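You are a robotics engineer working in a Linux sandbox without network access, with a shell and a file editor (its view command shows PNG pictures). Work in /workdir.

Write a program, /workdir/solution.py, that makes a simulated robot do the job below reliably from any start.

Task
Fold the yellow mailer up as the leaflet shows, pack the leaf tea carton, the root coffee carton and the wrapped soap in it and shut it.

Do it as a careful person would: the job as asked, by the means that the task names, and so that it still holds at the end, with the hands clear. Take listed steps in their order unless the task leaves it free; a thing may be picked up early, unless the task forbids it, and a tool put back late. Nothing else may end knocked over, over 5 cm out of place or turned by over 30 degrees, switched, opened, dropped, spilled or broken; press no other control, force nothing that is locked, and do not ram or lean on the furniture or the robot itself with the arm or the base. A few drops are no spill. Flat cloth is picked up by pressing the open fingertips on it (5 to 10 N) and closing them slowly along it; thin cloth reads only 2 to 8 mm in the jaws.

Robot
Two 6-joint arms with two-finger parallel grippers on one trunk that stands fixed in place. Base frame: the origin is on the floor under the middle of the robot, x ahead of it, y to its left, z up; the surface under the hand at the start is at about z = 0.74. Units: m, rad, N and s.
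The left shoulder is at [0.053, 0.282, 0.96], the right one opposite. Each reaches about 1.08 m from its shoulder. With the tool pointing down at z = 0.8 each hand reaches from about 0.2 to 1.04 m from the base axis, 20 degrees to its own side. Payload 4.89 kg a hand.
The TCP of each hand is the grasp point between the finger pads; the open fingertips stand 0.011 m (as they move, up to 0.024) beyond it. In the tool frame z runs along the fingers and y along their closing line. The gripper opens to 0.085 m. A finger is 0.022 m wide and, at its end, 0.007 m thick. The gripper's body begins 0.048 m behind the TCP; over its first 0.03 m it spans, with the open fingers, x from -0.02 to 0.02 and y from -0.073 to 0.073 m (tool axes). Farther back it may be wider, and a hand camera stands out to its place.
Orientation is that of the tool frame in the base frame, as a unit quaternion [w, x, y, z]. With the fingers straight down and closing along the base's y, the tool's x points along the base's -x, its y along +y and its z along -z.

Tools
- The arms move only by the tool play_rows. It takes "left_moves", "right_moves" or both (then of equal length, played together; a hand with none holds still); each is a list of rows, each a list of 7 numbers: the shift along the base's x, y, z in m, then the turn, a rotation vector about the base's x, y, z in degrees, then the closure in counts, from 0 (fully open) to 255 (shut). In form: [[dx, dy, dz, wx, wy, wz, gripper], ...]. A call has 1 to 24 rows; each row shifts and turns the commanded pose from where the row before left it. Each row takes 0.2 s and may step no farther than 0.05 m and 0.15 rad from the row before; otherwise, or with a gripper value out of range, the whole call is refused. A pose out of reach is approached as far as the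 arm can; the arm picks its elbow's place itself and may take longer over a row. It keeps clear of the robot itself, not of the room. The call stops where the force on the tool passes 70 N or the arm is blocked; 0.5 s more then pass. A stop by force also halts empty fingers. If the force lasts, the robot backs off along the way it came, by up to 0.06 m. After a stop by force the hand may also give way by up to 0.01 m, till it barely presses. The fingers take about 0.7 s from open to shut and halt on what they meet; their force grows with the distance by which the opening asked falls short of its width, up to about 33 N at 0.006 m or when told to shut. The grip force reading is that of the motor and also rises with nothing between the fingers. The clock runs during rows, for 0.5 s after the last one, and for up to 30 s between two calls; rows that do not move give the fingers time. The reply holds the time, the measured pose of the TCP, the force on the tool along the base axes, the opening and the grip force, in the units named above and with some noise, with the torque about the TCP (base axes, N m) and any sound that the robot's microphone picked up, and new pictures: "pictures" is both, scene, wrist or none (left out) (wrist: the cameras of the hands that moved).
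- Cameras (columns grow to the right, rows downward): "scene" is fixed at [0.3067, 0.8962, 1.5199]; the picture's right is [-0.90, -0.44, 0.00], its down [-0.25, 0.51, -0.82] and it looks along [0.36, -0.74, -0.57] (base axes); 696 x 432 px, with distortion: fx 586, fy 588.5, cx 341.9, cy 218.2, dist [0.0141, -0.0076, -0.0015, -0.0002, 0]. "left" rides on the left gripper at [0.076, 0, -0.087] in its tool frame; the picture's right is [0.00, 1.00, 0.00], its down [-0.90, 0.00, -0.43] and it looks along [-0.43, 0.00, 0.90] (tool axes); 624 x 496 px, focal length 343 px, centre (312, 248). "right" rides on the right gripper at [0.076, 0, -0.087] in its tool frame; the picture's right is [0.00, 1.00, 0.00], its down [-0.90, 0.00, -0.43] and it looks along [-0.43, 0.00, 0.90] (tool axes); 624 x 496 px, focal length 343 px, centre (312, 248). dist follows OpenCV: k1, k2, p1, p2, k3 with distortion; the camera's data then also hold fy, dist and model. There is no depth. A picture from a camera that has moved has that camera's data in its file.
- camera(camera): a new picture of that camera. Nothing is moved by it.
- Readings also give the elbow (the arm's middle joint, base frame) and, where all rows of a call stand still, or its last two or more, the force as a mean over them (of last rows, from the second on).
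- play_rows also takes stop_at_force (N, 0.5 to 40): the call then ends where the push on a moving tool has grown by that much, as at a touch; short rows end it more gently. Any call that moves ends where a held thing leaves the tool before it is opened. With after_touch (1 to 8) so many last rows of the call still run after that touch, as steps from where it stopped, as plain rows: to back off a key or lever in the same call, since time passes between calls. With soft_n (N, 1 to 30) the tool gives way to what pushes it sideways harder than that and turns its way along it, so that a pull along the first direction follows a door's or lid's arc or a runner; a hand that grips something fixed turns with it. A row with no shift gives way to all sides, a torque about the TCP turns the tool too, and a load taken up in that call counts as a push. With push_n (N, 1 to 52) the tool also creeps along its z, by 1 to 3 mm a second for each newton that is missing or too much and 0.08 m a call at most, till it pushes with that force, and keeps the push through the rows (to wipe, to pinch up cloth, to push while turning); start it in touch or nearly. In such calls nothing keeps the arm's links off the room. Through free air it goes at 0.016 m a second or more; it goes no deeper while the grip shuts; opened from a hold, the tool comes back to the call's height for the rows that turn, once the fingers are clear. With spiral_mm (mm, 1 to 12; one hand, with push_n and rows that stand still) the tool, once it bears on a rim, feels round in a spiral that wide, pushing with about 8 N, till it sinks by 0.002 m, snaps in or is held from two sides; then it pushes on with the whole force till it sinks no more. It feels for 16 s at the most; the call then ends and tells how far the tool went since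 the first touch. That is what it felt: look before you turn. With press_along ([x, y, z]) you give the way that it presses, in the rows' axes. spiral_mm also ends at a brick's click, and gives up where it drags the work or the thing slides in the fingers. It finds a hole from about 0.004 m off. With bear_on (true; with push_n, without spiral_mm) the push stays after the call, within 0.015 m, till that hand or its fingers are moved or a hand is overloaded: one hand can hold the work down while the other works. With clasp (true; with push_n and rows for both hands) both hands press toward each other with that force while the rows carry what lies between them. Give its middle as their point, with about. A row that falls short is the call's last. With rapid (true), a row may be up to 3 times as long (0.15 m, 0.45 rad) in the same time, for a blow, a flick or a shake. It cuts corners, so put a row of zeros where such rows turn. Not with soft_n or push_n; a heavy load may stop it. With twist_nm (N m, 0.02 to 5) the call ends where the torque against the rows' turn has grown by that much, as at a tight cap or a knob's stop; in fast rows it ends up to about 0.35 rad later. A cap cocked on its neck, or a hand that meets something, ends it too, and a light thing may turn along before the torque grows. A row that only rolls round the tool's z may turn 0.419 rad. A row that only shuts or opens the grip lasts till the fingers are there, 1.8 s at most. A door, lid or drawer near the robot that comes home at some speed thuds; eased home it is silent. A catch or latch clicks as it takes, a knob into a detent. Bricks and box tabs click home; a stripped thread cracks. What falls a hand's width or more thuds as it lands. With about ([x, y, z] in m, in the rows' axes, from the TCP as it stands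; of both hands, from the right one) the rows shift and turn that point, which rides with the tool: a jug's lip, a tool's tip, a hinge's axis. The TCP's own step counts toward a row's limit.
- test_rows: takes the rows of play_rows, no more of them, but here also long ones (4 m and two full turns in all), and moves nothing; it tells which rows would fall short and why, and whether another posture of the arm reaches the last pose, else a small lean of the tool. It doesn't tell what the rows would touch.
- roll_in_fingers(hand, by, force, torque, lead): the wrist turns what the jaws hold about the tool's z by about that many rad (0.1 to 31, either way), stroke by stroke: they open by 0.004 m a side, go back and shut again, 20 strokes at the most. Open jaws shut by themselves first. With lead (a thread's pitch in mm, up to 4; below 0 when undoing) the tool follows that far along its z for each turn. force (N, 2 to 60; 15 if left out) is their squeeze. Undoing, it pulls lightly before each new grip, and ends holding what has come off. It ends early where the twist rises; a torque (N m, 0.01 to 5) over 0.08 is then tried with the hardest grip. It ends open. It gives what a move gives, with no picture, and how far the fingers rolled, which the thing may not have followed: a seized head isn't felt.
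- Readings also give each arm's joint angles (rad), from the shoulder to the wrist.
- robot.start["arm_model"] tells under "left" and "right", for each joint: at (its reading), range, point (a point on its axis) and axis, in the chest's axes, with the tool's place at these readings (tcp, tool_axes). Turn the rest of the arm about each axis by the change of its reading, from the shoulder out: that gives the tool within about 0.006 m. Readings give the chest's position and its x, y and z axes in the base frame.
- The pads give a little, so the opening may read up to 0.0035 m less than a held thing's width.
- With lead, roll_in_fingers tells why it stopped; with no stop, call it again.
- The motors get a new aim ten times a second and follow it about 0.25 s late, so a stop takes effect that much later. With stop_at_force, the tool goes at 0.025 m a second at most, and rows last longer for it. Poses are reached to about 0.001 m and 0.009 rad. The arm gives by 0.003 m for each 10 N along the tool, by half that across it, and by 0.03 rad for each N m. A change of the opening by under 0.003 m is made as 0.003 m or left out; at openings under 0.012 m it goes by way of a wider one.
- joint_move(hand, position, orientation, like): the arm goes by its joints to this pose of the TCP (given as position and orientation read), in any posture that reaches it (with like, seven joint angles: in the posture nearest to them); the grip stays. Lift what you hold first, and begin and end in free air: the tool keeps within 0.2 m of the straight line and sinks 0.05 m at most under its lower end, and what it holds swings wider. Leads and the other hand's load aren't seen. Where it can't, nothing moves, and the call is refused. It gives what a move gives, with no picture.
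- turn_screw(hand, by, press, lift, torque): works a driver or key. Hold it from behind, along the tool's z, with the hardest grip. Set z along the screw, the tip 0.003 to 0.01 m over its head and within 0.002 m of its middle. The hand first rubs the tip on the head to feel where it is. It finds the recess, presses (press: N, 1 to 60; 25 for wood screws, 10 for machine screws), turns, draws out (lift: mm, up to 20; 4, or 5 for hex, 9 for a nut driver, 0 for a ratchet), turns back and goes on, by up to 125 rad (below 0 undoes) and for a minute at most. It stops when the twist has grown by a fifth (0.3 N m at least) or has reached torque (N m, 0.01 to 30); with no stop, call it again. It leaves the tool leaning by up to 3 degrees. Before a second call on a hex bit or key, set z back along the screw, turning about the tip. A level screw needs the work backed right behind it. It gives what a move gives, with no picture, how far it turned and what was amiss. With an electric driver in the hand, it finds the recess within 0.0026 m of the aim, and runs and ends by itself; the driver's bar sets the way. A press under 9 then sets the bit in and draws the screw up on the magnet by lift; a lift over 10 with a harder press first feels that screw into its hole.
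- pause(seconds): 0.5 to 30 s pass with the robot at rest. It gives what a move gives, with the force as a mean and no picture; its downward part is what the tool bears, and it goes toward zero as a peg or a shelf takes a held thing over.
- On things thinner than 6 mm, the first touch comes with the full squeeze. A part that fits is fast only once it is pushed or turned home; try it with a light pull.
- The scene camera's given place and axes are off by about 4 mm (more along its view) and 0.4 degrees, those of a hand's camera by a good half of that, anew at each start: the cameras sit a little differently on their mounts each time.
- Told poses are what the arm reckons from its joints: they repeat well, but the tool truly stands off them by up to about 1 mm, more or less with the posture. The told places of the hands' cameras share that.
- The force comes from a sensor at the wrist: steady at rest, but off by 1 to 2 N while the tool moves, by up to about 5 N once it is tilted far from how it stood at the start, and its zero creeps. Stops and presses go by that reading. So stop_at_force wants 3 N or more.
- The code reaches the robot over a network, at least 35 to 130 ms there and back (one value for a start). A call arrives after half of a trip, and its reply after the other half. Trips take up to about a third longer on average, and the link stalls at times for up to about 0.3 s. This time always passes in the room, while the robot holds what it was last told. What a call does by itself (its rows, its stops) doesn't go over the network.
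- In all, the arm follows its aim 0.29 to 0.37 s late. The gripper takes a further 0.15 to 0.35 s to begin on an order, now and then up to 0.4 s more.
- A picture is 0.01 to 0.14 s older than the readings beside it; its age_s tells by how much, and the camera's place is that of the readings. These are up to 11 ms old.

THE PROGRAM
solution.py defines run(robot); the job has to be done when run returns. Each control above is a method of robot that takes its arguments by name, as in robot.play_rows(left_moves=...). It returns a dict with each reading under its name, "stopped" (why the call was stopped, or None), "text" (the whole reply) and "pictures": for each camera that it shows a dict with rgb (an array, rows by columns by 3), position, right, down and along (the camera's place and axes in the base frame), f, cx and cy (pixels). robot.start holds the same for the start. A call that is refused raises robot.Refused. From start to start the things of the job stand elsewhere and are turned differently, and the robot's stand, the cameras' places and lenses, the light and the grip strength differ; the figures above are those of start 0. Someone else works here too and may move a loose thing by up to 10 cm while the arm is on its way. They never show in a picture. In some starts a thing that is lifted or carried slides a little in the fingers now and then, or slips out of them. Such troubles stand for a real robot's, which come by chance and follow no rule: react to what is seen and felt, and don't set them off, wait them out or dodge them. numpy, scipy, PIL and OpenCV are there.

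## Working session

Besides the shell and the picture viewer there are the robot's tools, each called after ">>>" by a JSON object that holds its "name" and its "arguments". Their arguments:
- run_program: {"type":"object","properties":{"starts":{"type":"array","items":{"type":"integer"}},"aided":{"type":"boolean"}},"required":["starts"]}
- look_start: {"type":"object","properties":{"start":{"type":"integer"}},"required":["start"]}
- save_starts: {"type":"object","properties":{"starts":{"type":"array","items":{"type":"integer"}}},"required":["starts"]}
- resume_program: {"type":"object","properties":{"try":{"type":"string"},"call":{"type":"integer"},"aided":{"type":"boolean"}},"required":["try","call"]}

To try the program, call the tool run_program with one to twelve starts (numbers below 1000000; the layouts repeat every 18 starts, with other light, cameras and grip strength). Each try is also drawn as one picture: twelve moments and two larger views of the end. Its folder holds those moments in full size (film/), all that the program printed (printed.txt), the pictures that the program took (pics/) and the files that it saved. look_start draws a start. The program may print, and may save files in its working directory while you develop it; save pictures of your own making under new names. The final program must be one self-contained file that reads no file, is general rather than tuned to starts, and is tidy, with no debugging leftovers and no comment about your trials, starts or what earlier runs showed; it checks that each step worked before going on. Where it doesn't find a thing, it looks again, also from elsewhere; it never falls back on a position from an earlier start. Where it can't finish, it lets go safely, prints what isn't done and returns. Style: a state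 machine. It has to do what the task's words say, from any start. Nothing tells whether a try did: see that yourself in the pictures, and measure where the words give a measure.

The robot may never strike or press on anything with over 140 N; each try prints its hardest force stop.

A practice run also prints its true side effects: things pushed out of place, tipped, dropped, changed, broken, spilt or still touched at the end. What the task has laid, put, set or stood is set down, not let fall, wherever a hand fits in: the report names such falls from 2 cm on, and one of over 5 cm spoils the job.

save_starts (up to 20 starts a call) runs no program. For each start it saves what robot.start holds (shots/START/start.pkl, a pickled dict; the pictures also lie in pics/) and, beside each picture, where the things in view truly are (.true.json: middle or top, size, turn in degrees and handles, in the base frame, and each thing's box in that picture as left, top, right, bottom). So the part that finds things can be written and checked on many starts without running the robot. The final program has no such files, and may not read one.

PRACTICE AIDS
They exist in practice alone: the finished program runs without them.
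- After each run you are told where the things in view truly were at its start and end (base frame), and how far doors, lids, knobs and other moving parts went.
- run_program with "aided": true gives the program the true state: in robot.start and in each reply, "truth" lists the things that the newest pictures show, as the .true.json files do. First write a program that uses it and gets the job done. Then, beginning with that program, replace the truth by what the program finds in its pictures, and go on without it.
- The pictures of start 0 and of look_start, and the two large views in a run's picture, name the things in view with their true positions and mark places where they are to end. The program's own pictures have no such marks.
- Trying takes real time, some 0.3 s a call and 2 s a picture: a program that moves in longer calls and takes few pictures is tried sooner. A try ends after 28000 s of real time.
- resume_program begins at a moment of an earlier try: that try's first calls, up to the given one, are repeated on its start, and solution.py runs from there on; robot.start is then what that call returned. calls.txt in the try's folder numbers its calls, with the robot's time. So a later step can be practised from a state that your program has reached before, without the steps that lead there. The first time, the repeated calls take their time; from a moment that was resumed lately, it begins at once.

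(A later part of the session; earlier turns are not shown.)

>>> {"name": "resume_program", "arguments": {"try": "runs/026_start10", "call": 90, "aided": true}}

```text
start 10: the program ran to its end; ended at 289 s after 54 calls; force stops 0; side effects: none; picture: runs/027_start10/film.png
truly, at the start (base frame, m): yellow mailer middle [0.772, 0.152, 0.741], turned -85.0 degrees; leaf tea carton middle [0.992, 0.375, 0.75], turned 24.0 degrees; yellow mailer inside top [0.776, 0.153, 0.743], turned -85.0 degrees; root coffee carton middle [0.789, -0.168, 0.75], turned -173.0 degrees; wrapped soap middle [0.947, -0.05, 0.749], turned -126.0 degrees; yellow mailer left front ear middle [0.679, 0.263, 0.741], turned to -0.0 degrees (shut 90.0, open 0.0); crank knob middle [0.772, -0.325, 0.754], turned -90.0 degrees; yellow mailer left wall top middle [0.758, 0.315, 0.741], turned to 0.0 degrees (shut 90.0, open 0.0); yellow mailer left outer wall middle [0.761, 0.281, 0.741], turned to -0.0 degrees (shut 90.0, open 0.0); yellow mailer left inner wall middle [0.755, 0.348, 0.741], turned to 0.0 degrees (shut 90.0, open 0.0); yellow mailer front wall middle [0.688, 0.145, 0.741], turned to 0.0 degrees (shut 90.0, open 0.0); mill drawer middle [0.753, -0.405, 0.758], turned -90.0 degrees; yellow mailer right inner wall middle [0.789, -0.043, 0.741], turned to 0.0 degrees (shut 90.0, open 0.0); yellow mailer left back ear middle [0.844, 0.278, 0.741], turned to 0.0 degrees (shut 90.0, open 0.0); knurled nut middle [0.862, -0.325, 0.748], turned -90.0 degrees; yellow mailer right front ear middle [0.699, 0.027, 0.741], turned to -0.0 degrees (shut 90.0, open 0.0)
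truly, at the end (base frame, m): yellow mailer middle [0.723, 0.147, 0.741], turned -90.0 degrees; leaf tea carton middle [0.73, 0.205, 0.753], turned 0.0 degrees; yellow mailer inside top [0.727, 0.147, 0.743], turned -90.0 degrees; root coffee carton middle [0.73, 0.09, 0.753], turned -179.0 degrees; wrapped soap middle [0.728, 0.148, 0.752], turned 180.0 degrees; yellow mailer right lid wing middle [0.778, 0.038, 0.855], turned to 0.0 degrees (shut 90.0, open 0.0); yellow mailer left lid wing middle [0.778, 0.257, 0.855], turned to 1.5 degrees (shut 90.0, open 0.0); yellow mailer right wall top middle [0.723, 0.052, 0.803], turned to 82.1 degrees (shut 90.0, open 0.0); yellow mailer left wall top middle [0.724, 0.242, 0.803], turned to 80.6 degrees (shut 90.0, open 0.0); yellow mailer right outer wall middle [0.723, 0.049, 0.772], turned to 89.6 degrees (shut 90.0, open 0.0); yellow mailer left outer wall middle [0.724, 0.246, 0.772], turned to 89.6 degrees (shut 90.0, open 0.0); yellow mailer right inner wall middle [0.723, 0.056, 0.773], turned to 97.1 degrees (shut 90.0, open 0.0); yellow mailer left inner wall middle [0.724, 0.239, 0.774], turned to 98.6 degrees (shut 90.0, open 0.0); yellow mailer right back ear middle [0.754, 0.052, 0.771], turned to 89.5 degrees (shut 90.0, open 0.0); yellow mailer lid middle [0.779, 0.147, 0.855], turned to 0.3 degrees (shut 90.0, open 0.0); yellow mailer tuck flap middle [0.779, 0.147, 0.934], turned to -0.0 degrees (shut 90.0, open 0.0)
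truly, parts that move: yellow mailer left front ear turns from 90 (shut) to 0 (open) degrees: -0 at the start, -0 to 89.5 on the way, 89.5 at the end; yellow mailer left wall top turns from 90 (shut) to 0 (open) degrees: 0 at the start, 0 to 91.1 on the way, 80.6 at the end; yellow mailer left outer wall turns from 90 (shut) to 0 (open) degrees: -0 at the start, -0 to 90 on the way, 89.6 at the end; yellow mailer left inner wall turns from 90 (shut) to 0 (open) degrees: 0 at the start, 0 to 110 on the way, 98.6 at the end; yellow mailer front wall turns from 90 (shut) to 0 (open) degrees: 0 at the start, 0 to 89.3 on the way, 89.3 at the end; yellow mailer right inner wall turns from 90 (shut) to 0 (open) degrees: 0 at the start, 0 to 107.3 on the way, 97.1 at the end; yellow mailer left back ear turns from 90 (shut) to 0 (open) degrees: 0 at the start, 0 to 0 on the way, 0 at the end; yellow mailer right front ear turns from 90 (shut) to 0 (open) degrees: -0 at the start, -0 to 90 on the way, 89.5 at the end
W=104 LOW=90 LWT=75 RBE=88 RFE=89
189.9 open L [-8.1, 95.0, 78.3] F[-0.3, -0.4, -1.2] w0.0
    ([0.673, 0.148, 0.741], -89.0, 0) 
   ! 2 ['heard: click, click']
192.1 top L [-8.3, 92.8, 65.6] F[-3.6, -0.4, 15.0] w0.0
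     FW=88 LIW=99 LWT=81
193.1 off L [-15.5, 94.3, 100.1] F[-0.0, -0.8, -1.1] w0.0
199.5 press L [4.7, 35.5, 4.5] F[-2.3, 1.0, 10.9] w0.0
200.5 press L [4.7, 35.5, 4.3] F[-4.4, 1.6, 19.4] w0.0
201.5 press L [4.7, 35.5, 4.3] F[-5.7, 1.8, 24.2] w0.0
203.8 under R [-38.6, -202.4, -41.3] F[-1.7, -1.5, 1.2] w0.0
207.7 a60 R [-37.9, -158.4, 85.6] F[-1.6, -1.5, 1.4] w0.0
     RIW=6 ROW=55 RWT=6
210.1 a70 R [0.7, -160.3, 75.4] F[-1.0, -0.4, 1.2] w59.7
     ROW=68
211.7 up R [0.3, -128.6, 87.1] F[-0.2, -0.4, 0.4] w59.1
     ROW=87
215.6 c120 R [0.3, -77.0, 39.1] F[-0.7, 2.3, 1.5] w48.0
     RBE=90 RIW=21 ROW=90 RWT=99
218.7 c160 R [0.7, -86.2, 13.2] F[0.1, 3.1, 1.9] w28.8
     RIW=60
221.5 pinch R [0.9, -95.2, 12.6] F[-5.1, -2.3, 10.1] w9.6
     RIW=107 RWT=73
225.8 drag R [-0.5, -94.1, 12.2] F[-5.7, -0.2, 11.2] w9.3
229.9 open R [-7.3, -95.4, 77.6] F[-0.4, 0.1, -0.3] w0.0
    ([0.723, 0.148, 0.741], -90.0, 0) RIW=102 RWT=77
   ! 20 ['heard: click, click']
231.9 top R [-7.4, -93.3, 65.6] F[-3.1, -2.0, 14.5] w0.0
     RIW=97 RWT=82
233.0 off R [-14.5, -94.8, 99.1] F[-0.6, -0.5, 1.1] w0.0
    ([0.722, 0.148, 0.741], -90.0, 0) 
238.1 over L [270.9, 226.6, 44.9] F[-0.2, -1.1, -0.8] w69.6
240.7 grip L [271.0, 226.3, 10.5] F[0.2, -1.1, -1.1] w41.1
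12.4
244.9 carry L [8.5, 30.6, 30.5] F[0.1, -0.5, -1.0] w41.7
246.3 set L [7.9, 31.4, 13.6] F[-0.2, -0.9, -0.8] w41.7
248.7 let L [-11.0, 31.4, 100.0] F[0.1, -1.0, -1.6] w47.1
leaf tea carton [ 7. 31. 13.] 0.0 0
252.7 over R [69.8, -316.3, 44.4] F[-0.4, -0.5, 0.3] w69.9
256.0 grip R [69.3, -316.0, 9.3] F[-0.5, -0.8, 0.2] w41.7
4.7
259.8 carry R [9.3, -32.5, 29.9] F[-0.9, -0.5, 0.5] w41.7
261.3 set R [9.6, -32.4, 12.4] F[-0.4, -1.0, 0.0] w41.7
263.5 let R [-9.4, -32.3, 98.9] F[-0.9, -1.1, 0.5] w47.1
root coffee carton [  7. -32.  13.] -180.0 0
266.9 between R [9.6, -0.5, 18.6] F[-2.0, -1.5, 5.2] w0.0
271.6 spread R [-9.3, 0.1, 99.4] F[-0.9, -0.5, 0.4] w50.1
    ([0.723, 0.147, 0.741], -90.0, 0) 
275.4 over R [226.6, -196.6, 44.4] F[-0.0, 0.2, 1.0] w69.6
278.0 grip R [226.6, -196.9, 9.9] F[-1.3, 0.5, 0.1] w39.9
17.6
282.4 carry R [9.5, -0.4, 29.5] F[-0.6, -1.4, -0.1] w39.9
283.9 set R [9.5, -0.6, 12.8] F[-0.1, -0.3, 0.3] w39.9
286.1 let R [-9.8, -0.8, 99.1] F[-0.1, -0.3, 0.6] w45.3
wrapped soap [ 6. -0. 12.] 180.0 0
```

```bash
cd /workdir && cat dev/base1.py
```

```text
import re, glob, copy, numpy as np, cv2, json, pickle, time
from scipy.spatial.transform import Rotation as Rot
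DOWN = np.diag([-1.,1.,-1.])
HANDS=('left','right')
def rot(axis,deg): return Rot.from_rotvec(np.radians(deg)*np.array(axis,float)/np.linalg.norm(axis)).as_matrix()
def rx(a): return rot([1,0,0],a)
def ry(a): return rot([0,1,0],a)
def rz(a): return rot([0,0,1],a)
def q2R(q): return Rot.from_quat([q[1],q[2],q[3],q[0]]).as_matrix()
def tipz(w): return 10.8+0.945*(57*np.sqrt(1-((w/2-5.2)/57)**2)-43.1)
def counts(w): return int(np.clip(round(255*(1-w/85.3)),0,255))
def sind(a): return np.sin(np.radians(a))
def cosd(a): return np.cos(np.radians(a))
class Arms:
    """poses: (tip xyz in mm in box frame, R in box frame, opening mm)"""
    def __init__(s,robot):
        s.robot=robot; s.last=robot.start; s.p={}; s.R={}; s.T={}; s.n=0
        s.w={h:s.last[h+'_width']*1000 for h in HANDS}
        for h in HANDS:
            s.sync(h)
            if s.w[h]<4: s.w[h]=0
        s.log={}
        for f in sorted(glob.glob('/workdir/runs/*/state.pkl')+glob.glob('/workdir/runs/*/*/state.pkl')):
            d=pickle.load(open(f,'rb'))
            if s.key() in d and s.last['clock']>0: s.p,s.R,s.w,s.c,s.B=d[s.key()]; s.restored=f
        print(getattr(s,'restored','not restored'))
        s.note(s.last)
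    def key(s): return (round(s.last['clock'],1),)+tuple(np.round(s.last['left_position'],2))+tuple(np.round(s.last['right_position'],2))
    def save(s):
        s.log[s.key()]=copy.deepcopy((s.p,s.R,s.w,s.c,s.B)); pickle.dump(s.log,open('state.pkl','wb'))
    def sync(s,h):
        s.p[h]=np.array(s.last[h+'_position']); s.R[h]=q2R(s.last[h+'_orientation'])
    def note(s,r):
        s.last=r
        for t in r.get('truth') or []: s.T[t['name'].replace('yellow mailer ','')]=t
    def frame(s,c=None,th=None):
        if c is None:
            t=s.T['yellow mailer']; c=t['centre']; th=t['yaw']+90
        s.c=np.array([c[0],c[1],0.74]); s.B=rz(th)
    def world(s,pose):
        t,R,w=pose; R=s.B@R
        return s.c+s.B@np.array(t,float)/1000-R[:,2]*tipz(w)/1000,R,w
    def tip(s,h):
        R=q2R(s.last[h+'_orientation'])
        return s.B.T@(np.array(s.last[h+'_position'])+R[:,2]*tipz(s.last[h+'_width']*1000)/1000-s.c)*1000
    def cmd(s,h):
        return (s.B.T@(s.p[h]+s.R[h][:,2]*tipz(s.w[h])/1000-s.c)*1000,s.B.T@s.R[h],s.w[h])
    def rel(s,h,d,w=None):
        t,R,w0=s.cmd(h); return (t+np.array(d),R,w0 if w is None else w)
    def force(s,h): return s.B.T@np.array(s.last[h+'_force'])
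    def go(s,step=45,turn=0.14,tag='',**kw):
        tg={h:kw.pop(h) for h in HANDS if h in kw}
        tg={h:(v if isinstance(v,list) else [v]) for h,v in tg.items()}
        rows={h:[] for h in tg}; track=[]
        cur={h:(s.p[h],s.R[h],s.w[h]) for h in tg}; curb={h:s.cmd(h) for h in tg}
        for k in range(max(len(v) for v in tg.values())):
            nx={h:tg[h][min(k,len(tg[h])-1)] for h in tg}; n=1
            for h in tg:
                p,R,w=s.world(nx[h]); a=Rot.from_matrix(R@cur[h][1].T).magnitude()
                n=max(n,int(np.ceil((np.linalg.norm(np.array(nx[h][0])-curb[h][0]))/step-1e-6)),int(np.ceil(a/turn)),int(np.ceil((np.linalg.norm(p-cur[h][0])+0.025*a+(0.013 if w!=cur[h][2] else 0))/0.046)))
            track+=[k]*n
            for h in tg:
                t0,R0,w0=curb[h]; t1,R1,w1=nx[h]; rv=Rot.from_matrix(R1@R0.T).as_rotvec()
                for i in range(1,n+1):
                    f=i/n; p,R,w=s.world((t0+(np.array(t1)-t0)*f,Rot.from_rotvec(rv*f).as_matrix()@R0,w0+(w1-w0)*f))
                    rows[h].append([float(x) for x in list(p-cur[h][0])+list(np.degrees(Rot.from_matrix(R@cur[h][1].T).as_rotvec()))]+[counts(w)])
                    cur[h]=(p,R,w)
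                curb[h]=(np.array(t1,float),R1,w1)
        n=len(next(iter(rows.values()))); bad=False
        for i in range(0,n,24):
            k=dict(kw)
            if i+24<n: k.pop('pictures',None)
            s.note(s.robot.play_rows(**{h+'_moves':rows[h][i:i+24] for h in rows},**k)); s.n+=1
            odd=[l for l in s.last['text'].split('\n') if not (l.startswith(('clock','left_','right_','chest')) or 'joints allow' in l)]
            if odd: print('   !',s.n,odd)
            bad=bool(s.last['stopped']) or 'out of reach' in s.last['text']
            if s.last['stopped'] and 'left the tool' in s.last['text']:
                k=track[i+int(re.search(r'stopped in row (\d+)',s.last['text'])[1])-1]
                for h in HANDS:
                    if h not in tg: tg[h]=[s.cmd(h)]
                    else: s.w[h]=s.last[h+'_width']*1000
                    s.sync(h)
                return s.go(step,turn,tag,**{h:v[min(k,len(v)-1):] for h,v in tg.items()},**kw)
            if bad: break
        for h in tg:
            s.p[h],s.R[h],s.w[h]=cur[h]
            if bad or 'push_n' in kw or 'soft_n' in kw: s.sync(h)
        s.save()
        if tag is not None or bad: s.show(tag or '',list(tg))
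        if bad and 'stop_at_force' not in kw: raise RuntimeError('stopped')
        return s.last
    def show(s,tag='',HANDS=HANDS):
        print(f'{s.last["clock"]:.1f} {tag}',*[f"{h[0].upper()} {np.round(s.tip(h),1).tolist()} F{np.round(s.force(h),1).tolist()} w{s.last[h+'_width']*1000:.1f}" for h in HANDS])
        if s.last.get('pictures'): s.angles()
    def angles(s,rs=None):
        ab=lambda n:''.join(w[0] for w in n.split()[2:]).upper()
        T={t['name']:t for r in (rs or [s.last]) for t in r.get('truth') or []}
        m=T.get('yellow mailer')
        old=s.__dict__.setdefault('old',{}); new={ab(n):t['now'] for n,t in sorted(T.items()) if 'now' in t and n.startswith('yellow') and abs(t['now']-old.get(ab(n),0))>1.5}
        old.update(new); pose=(m['centre'],m['yaw'],m['tilt']) if m else old.get('pose')
        if new or pose!=old.get('pose'): print('   ',pose if pose!=old.get('pose') else '',' '.join(f'{n}={v:.0f}' for n,v in new.items()))
        old['pose']=pose
    def look(s,*cams):
        rs=[]
        for c in cams or ('scene','left','right'):
            r=s.robot.camera(camera=c); rs.append(r)
            for t in r.get('truth') or []: s.T[t['name'].replace('yellow mailer ','')]=t
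        s.angles(rs); return rs
```

```bash
cd /workdir && cat dev/ops2.py && cat dev/x.py && tail -8 runs/027_start10/calls.txt && ls runs/027_start10 runs/027_start10/film
```

```text
SIDE={'left':1,'right':-1}; OTHER={'left':'right','right':'left'}
UP=np.array([0,0,1.])
EDGE=0.648
def V(*a): return np.array(a,float)
def locate(A,*cams):
    rs=A.look(*cams)
    T={t['name'].replace('yellow mailer ',''):t for r in rs for t in r['truth']}
    ref={'front wall':(-54,0),'back wall':(54,0),'left outer wall':(0,98.3),'right outer wall':(0,-98.3)}
    a=[(0,0)];b=[T['yellow mailer']['centre'][:2]]
    for n,p in ref.items():
        if n in T: a.append(p); b.append(T[n]['pivot'][:2])
    a=np.array(a)/1000;b=np.array(b); th0=T['yellow mailer']['yaw']+90
    da=a-a.mean(0);db=b-b.mean(0)
    th=np.degrees(np.arctan2((da[:,0]*db[:,1]-da[:,1]*db[:,0]).sum(),(da*db).sum())) if len(a)>1 else th0
    th=np.clip(th,th0-.5,th0+.5)
    A.frame(b.mean(0)-rz(th)[:2,:2]@a.mean(0),th)
def lean(a): return ry(-a)@DOWN
def press(A,h,xy,R,w,force=28,above=12):
    low=3+11*abs(R[2,0])+(w/2+4.7)*abs(R[2,1])
    A.go(**{h:(V(*xy,low+above),R,w)},tag=None); f0=A.force(h)[2]
    A.go(**{h:(V(*xy,low-force/4),R,w)},step=6,tag='press')
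    for i in range(3):
        f=A.force(h)[2]-f0
        if f>force*0.8: break
        A.go(**{h:A.rel(h,[0,0,-(force-f)/3])},step=5,tag='press')
def drag(A,h,at,c,th):
    """slide the pressed blank so that its frame becomes (c, th)"""
    t,R,w=A.cmd(h); c0=A.c.copy(); B0=A.B.copy(); A.frame(c,th)
    A.go(**{h:(t,R,w)},step=10,turn=0.06,tag='drag')
def wait(A,s): A.note(A.robot.pause(seconds=s))
def side(s,e,yaw=0): return rz(s*yaw)@rx(-s*(90-e))@rz(90*s)@DOWN
def out(s,a,b=0): return ry(-b)@rx(-s*a)@DOWN
def ear(A,h,m,pics=None):
    s=SIDE[h]; R=out(s,52,8)
    P=lambda g,u,z=25,R=R:(V(m*(54-g),s*u,z),R,0)
    A.go(**{h:[P(-50,175,35),P(-50,125)]},tag=None)
    R2=out(s,48,14 if m>0 else 0)
    A.go(**{h:[P(-10,128),P(14,128),P(30,112),P(34,97,27),P(36,82,30,R2),P(18,66,32,R2)]},step=10,tag='ear',**({'pictures':pics} if pics else {}))
    wait(A,3)
    A.go(**{h:[P(33,82,30,R2),P(30,175,35)]},step=25,tag=None)
def square(A,h,m):
    s=SIDE[h]; R=out(s,52,8)
    if m<0: A.go(**{h:[(V(-100,s*150,50),R,0),(V(-100,s*75,50),R,0),(V(-66,s*75,50),R,0),(V(-66,s*75,50),R,0),(V(-90,s*75,50),R,0),(V(-90,s*175,50),R,0)]},step=20,tag=None)
    else: A.go(**{h:[(V(135,s*175,110),R,0),(V(135,s*122,110),R,0),(V(62,s*122,122),R,0),(V(62,s*122,122),R,0),(V(85,s*122,122),R,0),(V(85,s*180,110),R,0)]},step=20,tag=None)
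def hold1(A,h,X=5):
    s=SIDE[h]; R=out(s,5,10)
    A.go(**{h:(V(X-15,s*36,90),R,0)},tag=None)
    press(A,h,(X,s*36),R,0,25)
def backwall(A):
    s=1
    arc=lambda a,r=122:(V(54+r*cosd(a),104,r*sind(a)),side(1,15),0)
    def on(a,r,u,e):
        R=side(1,e); d=V(cosd(a),0,sind(a)); n=V(sind(a),0,-cosd(a))
        return (V(54,u,1.5)+r*d+n*(1.5+11*abs(R[:,0]@n)+4.7*abs(R[:,1]@n)),R,0)
    A.go(left=[arc(a) for a in range(25,131,7)],tag='130',pictures='scene')
    A.go(left=[on(135,122,104,45),on(135,115,70,70)],step=10,tag='in',pictures='scene')
    A.go(left=[on(132,60,65,70),on(132,48,65,70)],step=10,tag='down',pictures='scene')
    A.go(left=[on(a,48,65,70) for a in range(138,163,6)],tag='162',pictures='scene')
    wait(A,4); A.show(); A.look('scene')
    A.go(left=[on(a,48,65,70) for a in (150,140,132)]+[on(132,115,70,70),on(132,122,104,45),arc(126)],step=15,tag='up',pictures='scene')
    A.go(left=[arc(a) for a in range(120,69,-10)],tag='back',pictures='scene')
    A.go(left=A.rel('left',[0,80,40]),right=[(V(-20,0,22),lean(68),85),(V(-35,0,35),lean(68),85),(V(-135,0,35),lean(60),85)],tag=None)
def frontwall(A):
    H=lean(8); R=lean(60)
    A.go(left=[(V(40,230,200),rz(45)@DOWN,85),(V(-30,150,200),H,85),(V(0,35,80),lean(12),85)],right=(V(-135,-55,20),R,0),tag=None)
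    press(A,'left',(19,35),lean(12),85,28)
    def arc(a,r=50):
        d=V(-cosd(a),0,sind(a)); n=V(sind(a),0,cosd(a))
        return (V(-54,-55,1.5)+r*d-n*(1.5+11*abs(R[:,0]@n)),R,0)
    A.go(right=[(V(-135,-55,-30),R,0),(V(-100,-55,-30),R,0)]+[arc(a) for a in range(0,163,9)],tag='162',pictures='scene')
    wait(A,4); A.show(); A.look('scene')
    A.go(right=[arc(a) for a in range(150,69,-10)]+[(V(-130,-80,60),R,0)],tag='back',pictures='scene')
def inner(s,u,z,a,w,X=0,b=8):
    """pose with the inner pad's tip edge at (u,z)"""
    return (V(X,s*(u+w/2*cosd(a)),z-w/2*sind(a)),out(s,a,b),w)
def roll(A,h,pics='scene'):
    s=SIDE[h]; w=60
    def up(a,l,b,X,w,off,r=104): return inner(s,98.3+r*cosd(a)+off*sind(a),1.5+r*sind(a)-off*cosd(a),l,w,X,b)
    A.go(**{h:[(V(-90,s*200,70),lean(45),0),up(0,0,45,-80,0,42),up(0,0,45,-38,0,42)]},tag='under')
    A.go(**{h:[up(a,a*.9,45,-38,0,28-a*.3) for a in range(0,61,6)]},tag='a60',pictures=pics)
    A.go(**{h:[up(65,50,30,-25,0,7),up(70,45,8,0,0,6),up(70,45,8,0,w,6)]},step=10,tag='a70',pictures=pics)
    A.go(**{h:[up(80,40,8,0,w,6),up(90,35,8,0,w,6)]},step=10,tag='up',pictures=pics)
    def over(c):
        r=np.interp(c,[0,90,150],[41,42,53]); cu=np.interp(c,[0,90,180],[98.3,98.3,92.2]); o=np.interp(c,[0,60,180],[6,1.5,1.5]); l=max(0,35-c*0.27)
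        u=cu-r*sind(c)+o*cosd(c)
        return inner(s,u,63+r*cosd(c)+o*sind(c),l,w if c<105 else min(w,102-u))
    A.go(**{h:[over(c) for c in range(10,121,10)]},tag='c120',pictures=pics)
    A.go(**{h:[over(c) for c in range(125,161,5)]},tag='c160',pictures=pics)
    A.go(**{h:[(V(0,s*88,9),out(s,0,8),26)]*2+[(V(0,s*95.2,9),out(s,0,8),0)]*3},step=2,tag='pinch',pictures=pics)
def home(A,h):
    s=SIDE[h]; R=out(s,0,8)
    A.go(**{h:[(V(0,s*95.2,9),R,25)]*3+[(V(-8,s*95.2,80),R,25)]+[(V(-8,s*95.2,78),R,0)]*3},tag='open',pictures='scene')
    A.go(**{h:(V(-8,s*94,58),R,0)},step=4,tag='top',pictures='scene')
    A.go(**{h:(V(-15,s*95,100),R,0)},tag='off',pictures='scene')
GOODS={'leaf tea carton':42,'root coffee carton':42,'wrapped soap':40}
def pack(A,h,name,Y,b=20):
    s=SIDE[h]; t=A.T[name]; wd=GOODS[name]
    c=A.B.T@(np.array(t['centre'])-A.c)*1000; yaw=(t['yaw']-np.degrees(np.arctan2(A.B[1,0],A.B[0,0]))+90)%180-90
    R=rz(yaw)@lean(b); g=V(c[0],c[1],10)+rz(yaw)@V(2,0,0)
    A.go(**{h:[(V(-30,s*230,130),lean(b),70),(g+V(0,s*20,110),R,70),(g+V(0,0,35),R,70)]},tag='over')
    A.go(**{h:(g,R,70)},step=12,tag=None)
    A.go(**{h:[(g,R,wd-2)]*2},tag='grip'); print(A.last[h+'_gripper_force'])
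    A.go(**{h:[(g+V(0,s*20,90),R,wd-2),(V(-10,s*230,100),lean(b),wd-2),(V(0,Y,100),lean(b),wd-2),(V(9,Y,30),lean(b),wd-2)]},tag='carry',pictures='both')
    A.go(**{h:(V(9,Y,13),lean(b),wd-2)},step=6,tag='set')
    A.go(**{h:[(V(9,Y,13),lean(b),wd+5)]*3+[(V(-10,Y,100),lean(b),wd+5)]},tag='let',pictures='both')
    t=A.T[name]; print(name,(A.B.T@(np.array(t['centre'])-A.c)*1000).round(),t['yaw'],t['tilt'])
def prop(A):
    A.go(left=(V(20,0,80),DOWN,85),tag=None)
    press(A,'left',(20,0),DOWN,85,15)
    drag(A,'left',None,(EDGE+0.062,A.c[1]),0)
    A.go(left=A.rel('left',[0,0,80]),tag=None)
    locate(A,'scene','left')
    H=lean(68); R=side(1,15)
    A.go(left=[(V(100,200,150),rz(90)@DOWN,0),(V(170,175,70),R,0)],right=[A.cmd('right'),(V(-110,0,60),H,85)],tag=None)
    A.go(right=(V(-100,0,20),H,85),left=(V(170,160,42),R,0),tag=None)
    A.go(right=(V(-100,0,13-13),H,85),step=4,tag='tip')
    A.go(left=(V(170,104,42),R,0),step=20,tag='rod')
    A.go(right=[(V(-100,0,25),H,85),(V(-100,0,40),H,85)],step=6,tag='untip')
    press(A,'right',(-20,0),H,85,28,above=25)
def run(robot):
    A=Arms(robot); A.sync('right'); locate(A,'scene')
    home(A,'left')
    A.go(right=[(V(-20,-40,110),lean(10),0),(V(-60,-200,110),lean(30),0)],tag=None)
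    hold1(A,'left'); locate(A,'scene')
    roll(A,'right')
    A.go(left=[(V(-20,40,110),lean(10),0),(V(-30,230,130),lean(20),70)],tag=None)
    drag(A,'right',None,(EDGE+0.075,A.c[1]),0)
    home(A,'right'); locate(A,'scene')
    A.go(right=(V(-30,-230,130),lean(20),70),tag=None); A.look()
    pack(A,'left','leaf tea carton',32)
    A.go(left=(V(-30,230,130),lean(20),70),tag=None)
    pack(A,'right','root coffee carton',-32)
    R=lean(15)
    A.go(right=[(V(0,0,60),R,0)]*3+[(V(9,0,35),R,0)],tag=None)
    A.go(right=(V(9,0,16),R,0),step=6,tag='between')
    A.go(right=[(V(9,0,16),R,w) for w in (10,20,30,40,48,55,55)]+[(V(-10,0,100),R,50)],tag='spread',pictures='both')
    pack(A,'right','wrapped soap',0)
    A.go(right=(V(-30,-230,130),lean(20),70),tag=None); locate(A)
137 278.0 s play_rows
138 282.4 s play_rows
139 283.9 s play_rows
140 286.1 s play_rows
141 288.2 s play_rows
142 288.3 s camera
143 288.4 s camera
144 288.6 s camera
runs/027_start10:
calls.txt
film
film.png
pics
printed.txt
solution.py
state.pkl

runs/027_start10/film:
00_169s.png
01_187s.png
02_192s.png
03_202s.png
04_212s.png
05_219s.png
06_232s.png
07_233s.png
08_249s.png
09_263s.png
10_286s.png
11_289s.png
```

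```bash
cd /workdir && ls runs/027_start10/pics | tail -12; cat dev/mont.py; cat dev/reach.py; cat dev/rect.py
```

```text
166_scene.json
166_scene.png
168_right.json
168_right.png
168_scene.json
168_scene.png
170_scene.json
170_scene.png
171_left.json
171_left.png
172_right.json
172_right.png
import sys, cv2, numpy as np, glob
# mont.py run crop(x0,y0,x1,y1|-) scale names...
run=glob.glob(f'runs/{int(sys.argv[1]):03d}_*')[0]; crop=sys.argv[2]; k=float(sys.argv[3]); ims=[]
for n in sys.argv[4:]:
    for f in sorted(glob.glob(f'{run}/pics/{n}*.png') or glob.glob(f'{run}/film/{n}*.png')):
        im=cv2.imread(f)
        if crop!='-' and ('left' not in f and 'right' not in f):
            x0,y0,x1,y1=map(int,crop.split(',')); im=im[y0:y1,x0:x1]
        h=int(k); im=cv2.resize(im,(int(im.shape[1]*h/im.shape[0]),h),interpolation=cv2.INTER_CUBIC if h>im.shape[0] else cv2.INTER_AREA)
        cv2.putText(im,f.split('/')[-1][:-4],(3,14),0,0.5,(0,0,255),1); ims.append(im)
rows=[[]]
for im in ims:
    if sum(i.shape[1] for i in rows[-1])+im.shape[1]>1400: rows.append([])
    rows[-1].append(im)
rows=[np.hstack(r) for r in rows]; W=max(r.shape[1] for r in rows)
cv2.imwrite('tmp/a.png',np.vstack([np.pad(r,((0,0),(0,W-r.shape[1]),(0,0))) for r in rows]))
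import sys; sys.path.insert(0,'dev')
from kin import *
exec(open('dev/base1.py').read()); exec(open('dev/ops2.py').read())
st=pickle.load(open('shots/10/start.pkl','rb')); K={h:Kin(st,h) for h in HANDS}
def ok(h,t,R,w=0): return K[h].ik(np.array(t)-R[:,2]*tipz(w)/1000,R)[1]<1e-3
if __name__=='__main__':
    print(K['left'].rng.round(2).tolist(),K['left'].at)
    for a,b in ((0,70),(0,45),(0,30),(30,45),(45,30),(0,0)):
        print(a,b,[(y,round(min([x for x in np.arange(0.35,0.75,0.01) if ok('left',(x,y,0.71),out(1,a,b))]),2)) for y in (0.1,0.2,0.3,0.42)])
import numpy as np, cv2, pickle
def project(pic,P):
    d=P-np.asarray(pic['position'])
    z=d@np.asarray(pic['along']); x=d@np.asarray(pic['right'])/z; y=d@np.asarray(pic['down'])/z
    if 'dist' in pic:
        k1,k2,p1,p2,k3=pic['dist']; r2=x*x+y*y; f=1+k1*r2+k2*r2**2+k3*r2**3
        x,y=x*f+2*p1*x*y+p2*(r2+2*x*x),y*f+p1*(r2+2*y*y)+2*p2*x*y
    return np.stack([pic['f']*x+pic['cx'],pic.get('fy',pic['f'])*y+pic['cy']],-1)
def rectify(pic,c,th,Xr,Yr,res,z=0.743,grid=True):
    X=np.arange(Xr[1],Xr[0],-res); Y=np.arange(Yr[1],Yr[0],-res)
    XX,YY=np.meshgrid(X,Y,indexing='ij'); cs,sn=np.cos(th),np.sin(th)
    P=np.stack([c[0]+cs*XX-sn*YY,c[1]+sn*XX+cs*YY,z+0*XX],-1)
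    uv=project(pic,P).astype(np.float32)
    im=cv2.remap(np.ascontiguousarray(pic['rgb'][:,:,::-1]),uv[...,0],uv[...,1],cv2.INTER_CUBIC)
    if grid:
        for x in range(-300,300,20):
            r=int(round((Xr[1]-x/1000)/res)); cv2.line(im,(0,r),(12,r),(0,0,255),1); cv2.putText(im,str(x),(14,r+4),0,0.4,(0,0,255))
            for y in range(-300,300,20):
                cc=int(round((Yr[1]-y/1000)/res)); cv2.circle(im,(cc,r),1,(255,0,0),-1)
        for y in range(-300,300,20):
            cc=int(round((Yr[1]-y/1000)/res)); cv2.line(im,(cc,0),(cc,12),(0,0,255),1); cv2.putText(im,str(y),(cc-12,24),0,0.4,(0,0,255))
    return im
```

View /workdir/runs/027_start10/film/11_289s.png

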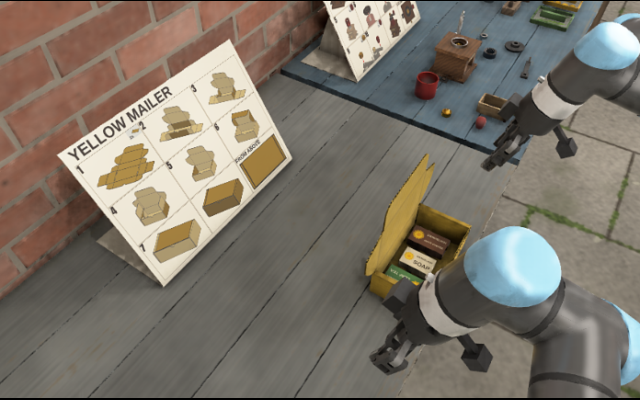

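```bash
cd /workdir && cat dev/kin.py; python3 -c "
import pickle
st=pickle.load(open('shots/10/start.pkl','rb'))
import pprint; pprint.pprint(st['arm_model']['right'],width=200)
print(st['right_joint angles'])
"; tail -30 runs/027_start10/printed.txt
```

```text
import numpy as np, pickle
from scipy.spatial.transform import Rotation as Rot
DOWN = np.diag([-1.,1.,-1.])
def rot(axis,deg): return Rot.from_rotvec(np.radians(deg)*np.array(axis,float)/np.linalg.norm(axis)).as_matrix()
def rodr(a,t):
    K=np.array([[0,-a[2],a[1]],[a[2],0,-a[0]],[-a[1],a[0],0]])
    return np.eye(3)+np.sin(t)*K+(1-np.cos(t))*K@K
class Kin:
    def __init__(s,start,h):
        m=start['arm_model'][h]; J=[0,1,3,4,5,6]
        s.at=np.array(m['at'])[J]; s.rng=np.array(m['range'])[J]
        c=np.array(start['chest position'])
        s.pt=np.array(m['point'])[J]+c; s.ax=np.array(m['axis'])[J]; s.ax/=np.linalg.norm(s.ax,axis=1)[:,None]
        s.tcp=np.array(m['tcp'])+c; s.R0=np.array(m['tool_axes']).T
    def fk(s,q):
        R=np.eye(3); t=np.zeros(3); P=[];A=[]
        for i in range(6):
            P.append(R@s.pt[i]+t); A.append(R@s.ax[i])
            Ri=rodr(s.ax[i],q[i]-s.at[i]); ti=s.pt[i]-Ri@s.pt[i]
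            t=R@ti+t; R=R@Ri
        return R@s.tcp+t,R@s.R0,np.array(P),np.array(A)
    def ik(s,p,R,q0=None,it=60):
        q=(s.at if q0 is None else q0).copy()
        for k in range(it):
            pp,RR,P,A=s.fk(q)
            e=np.r_[p-pp,0.3*Rot.from_matrix(R@RR.T).as_rotvec()]
            if np.linalg.norm(e)<2e-5: break
            J=np.vstack([np.cross(A,pp-P).T,0.3*A.T])
            dq=J.T@np.linalg.solve(J@J.T+1e-4*np.eye(6),e)
            dq*=min(1,0.3/np.abs(dq).max())
            q=np.clip(q+dq,s.rng[:,0],s.rng[:,1])
        return q,np.linalg.norm(e)
if __name__=='__main__':
    st=pickle.load(open('shots/0/start.pkl','rb'))
    K=Kin(st,'right')
    for tilt in (-45,-25,0,25,45):
        for z in (0.77,0.9,1.05):
            for y in (-0.2,0,0.2):
                xs=[x for x in np.arange(0.5,1.2,0.01) if K.ik(np.array([x,y,z]),rot([0,1,0],tilt)@DOWN)[1]<1e-3]
                print(tilt,z,y,round(max(xs),2) if xs else None,end=' | ')
            print()
{'at': [0.12619, 0.27349, 0.0, 1.47952, 1.75301, 1.57062, 0.12671],
 'axis': [[0.0, 0.0, 1.0], [-0.1259, 0.992, 0.0], [0.0, 0.0, 0.0], [-0.1259, 0.992, 0.0], [0.1259, -0.992, 0.0], [-0.992, -0.1259, 0.0001], [-0.0001, 0.0001, -1.0]],
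 'point': [[0.06, -0.42, 0.0], [0.0426, -0.2831, 0.0], [0.0426, -0.2831, 0.0], [0.173, -0.3986, 0.4092], [0.5554, -0.3501, 0.3381], [0.5395, -0.2241, 0.3381], [0.6386, -0.2115, 0.2381]],
 'range': [[-2.96706, 2.96706], [-1.65806, 1.95477], [0.0, 0.0], [0.03491, 2.86234], [-1.15192, 4.76475], [-2.96706, 2.96706], [-3.05433, 3.05433]],
 'slides': [False, False, False, False, False, False, False],
 'tcp': [0.6386, -0.2115, 0.0961],
 'tool_axes': [[-1.0, 0.0006, 0.0001], [0.0006, 1.0, 0.0001], [-0.0001, 0.0001, -1.0]]}
[0.126, 0.274, 0.0, 1.48, 1.752, 1.571, 0.127]
    ([0.723, 0.148, 0.741], -90.0, 0) RIW=102 RWT=77
   ! 20 ['heard: click, click']
231.9 top R [-7.4, -93.3, 65.6] F[-3.1, -2.0, 14.5] w0.0
     RIW=97 RWT=82
233.0 off R [-14.5, -94.8, 99.1] F[-0.6, -0.5, 1.1] w0.0
    ([0.722, 0.148, 0.741], -90.0, 0) 
238.1 over L [270.9, 226.6, 44.9] F[-0.2, -1.1, -0.8] w69.6
240.7 grip L [271.0, 226.3, 10.5] F[0.2, -1.1, -1.1] w41.1
12.4
244.9 carry L [8.5, 30.6, 30.5] F[0.1, -0.5, -1.0] w41.7
246.3 set L [7.9, 31.4, 13.6] F[-0.2, -0.9, -0.8] w41.7
248.7 let L [-11.0, 31.4, 100.0] F[0.1, -1.0, -1.6] w47.1
leaf tea carton [ 7. 31. 13.] 0.0 0
252.7 over R [69.8, -316.3, 44.4] F[-0.4, -0.5, 0.3] w69.9
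256.0 grip R [69.3, -316.0, 9.3] F[-0.5, -0.8, 0.2] w41.7
4.7
259.8 carry R [9.3, -32.5, 29.9] F[-0.9, -0.5, 0.5] w41.7
261.3 set R [9.6, -32.4, 12.4] F[-0.4, -1.0, 0.0] w41.7
263.5 let R [-9.4, -32.3, 98.9] F[-0.9, -1.1, 0.5] w47.1
root coffee carton [  7. -32.  13.] -180.0 0
266.9 between R [9.6, -0.5, 18.6] F[-2.0, -1.5, 5.2] w0.0
271.6 spread R [-9.3, 0.1, 99.4] F[-0.9, -0.5, 0.4] w50.1
    ([0.723, 0.147, 0.741], -90.0, 0) 
275.4 over R [226.6, -196.6, 44.4] F[-0.0, 0.2, 1.0] w69.6
278.0 grip R [226.6, -196.9, 9.9] F[-1.3, 0.5, 0.1] w39.9
17.6
282.4 carry R [9.5, -0.4, 29.5] F[-0.6, -1.4, -0.1] w39.9
283.9 set R [9.5, -0.6, 12.8] F[-0.1, -0.3, 0.3] w39.9
286.1 let R [-9.8, -0.8, 99.1] F[-0.1, -0.3, 0.6] w45.3
wrapped soap [ 6. -0. 12.] 180.0 0
```

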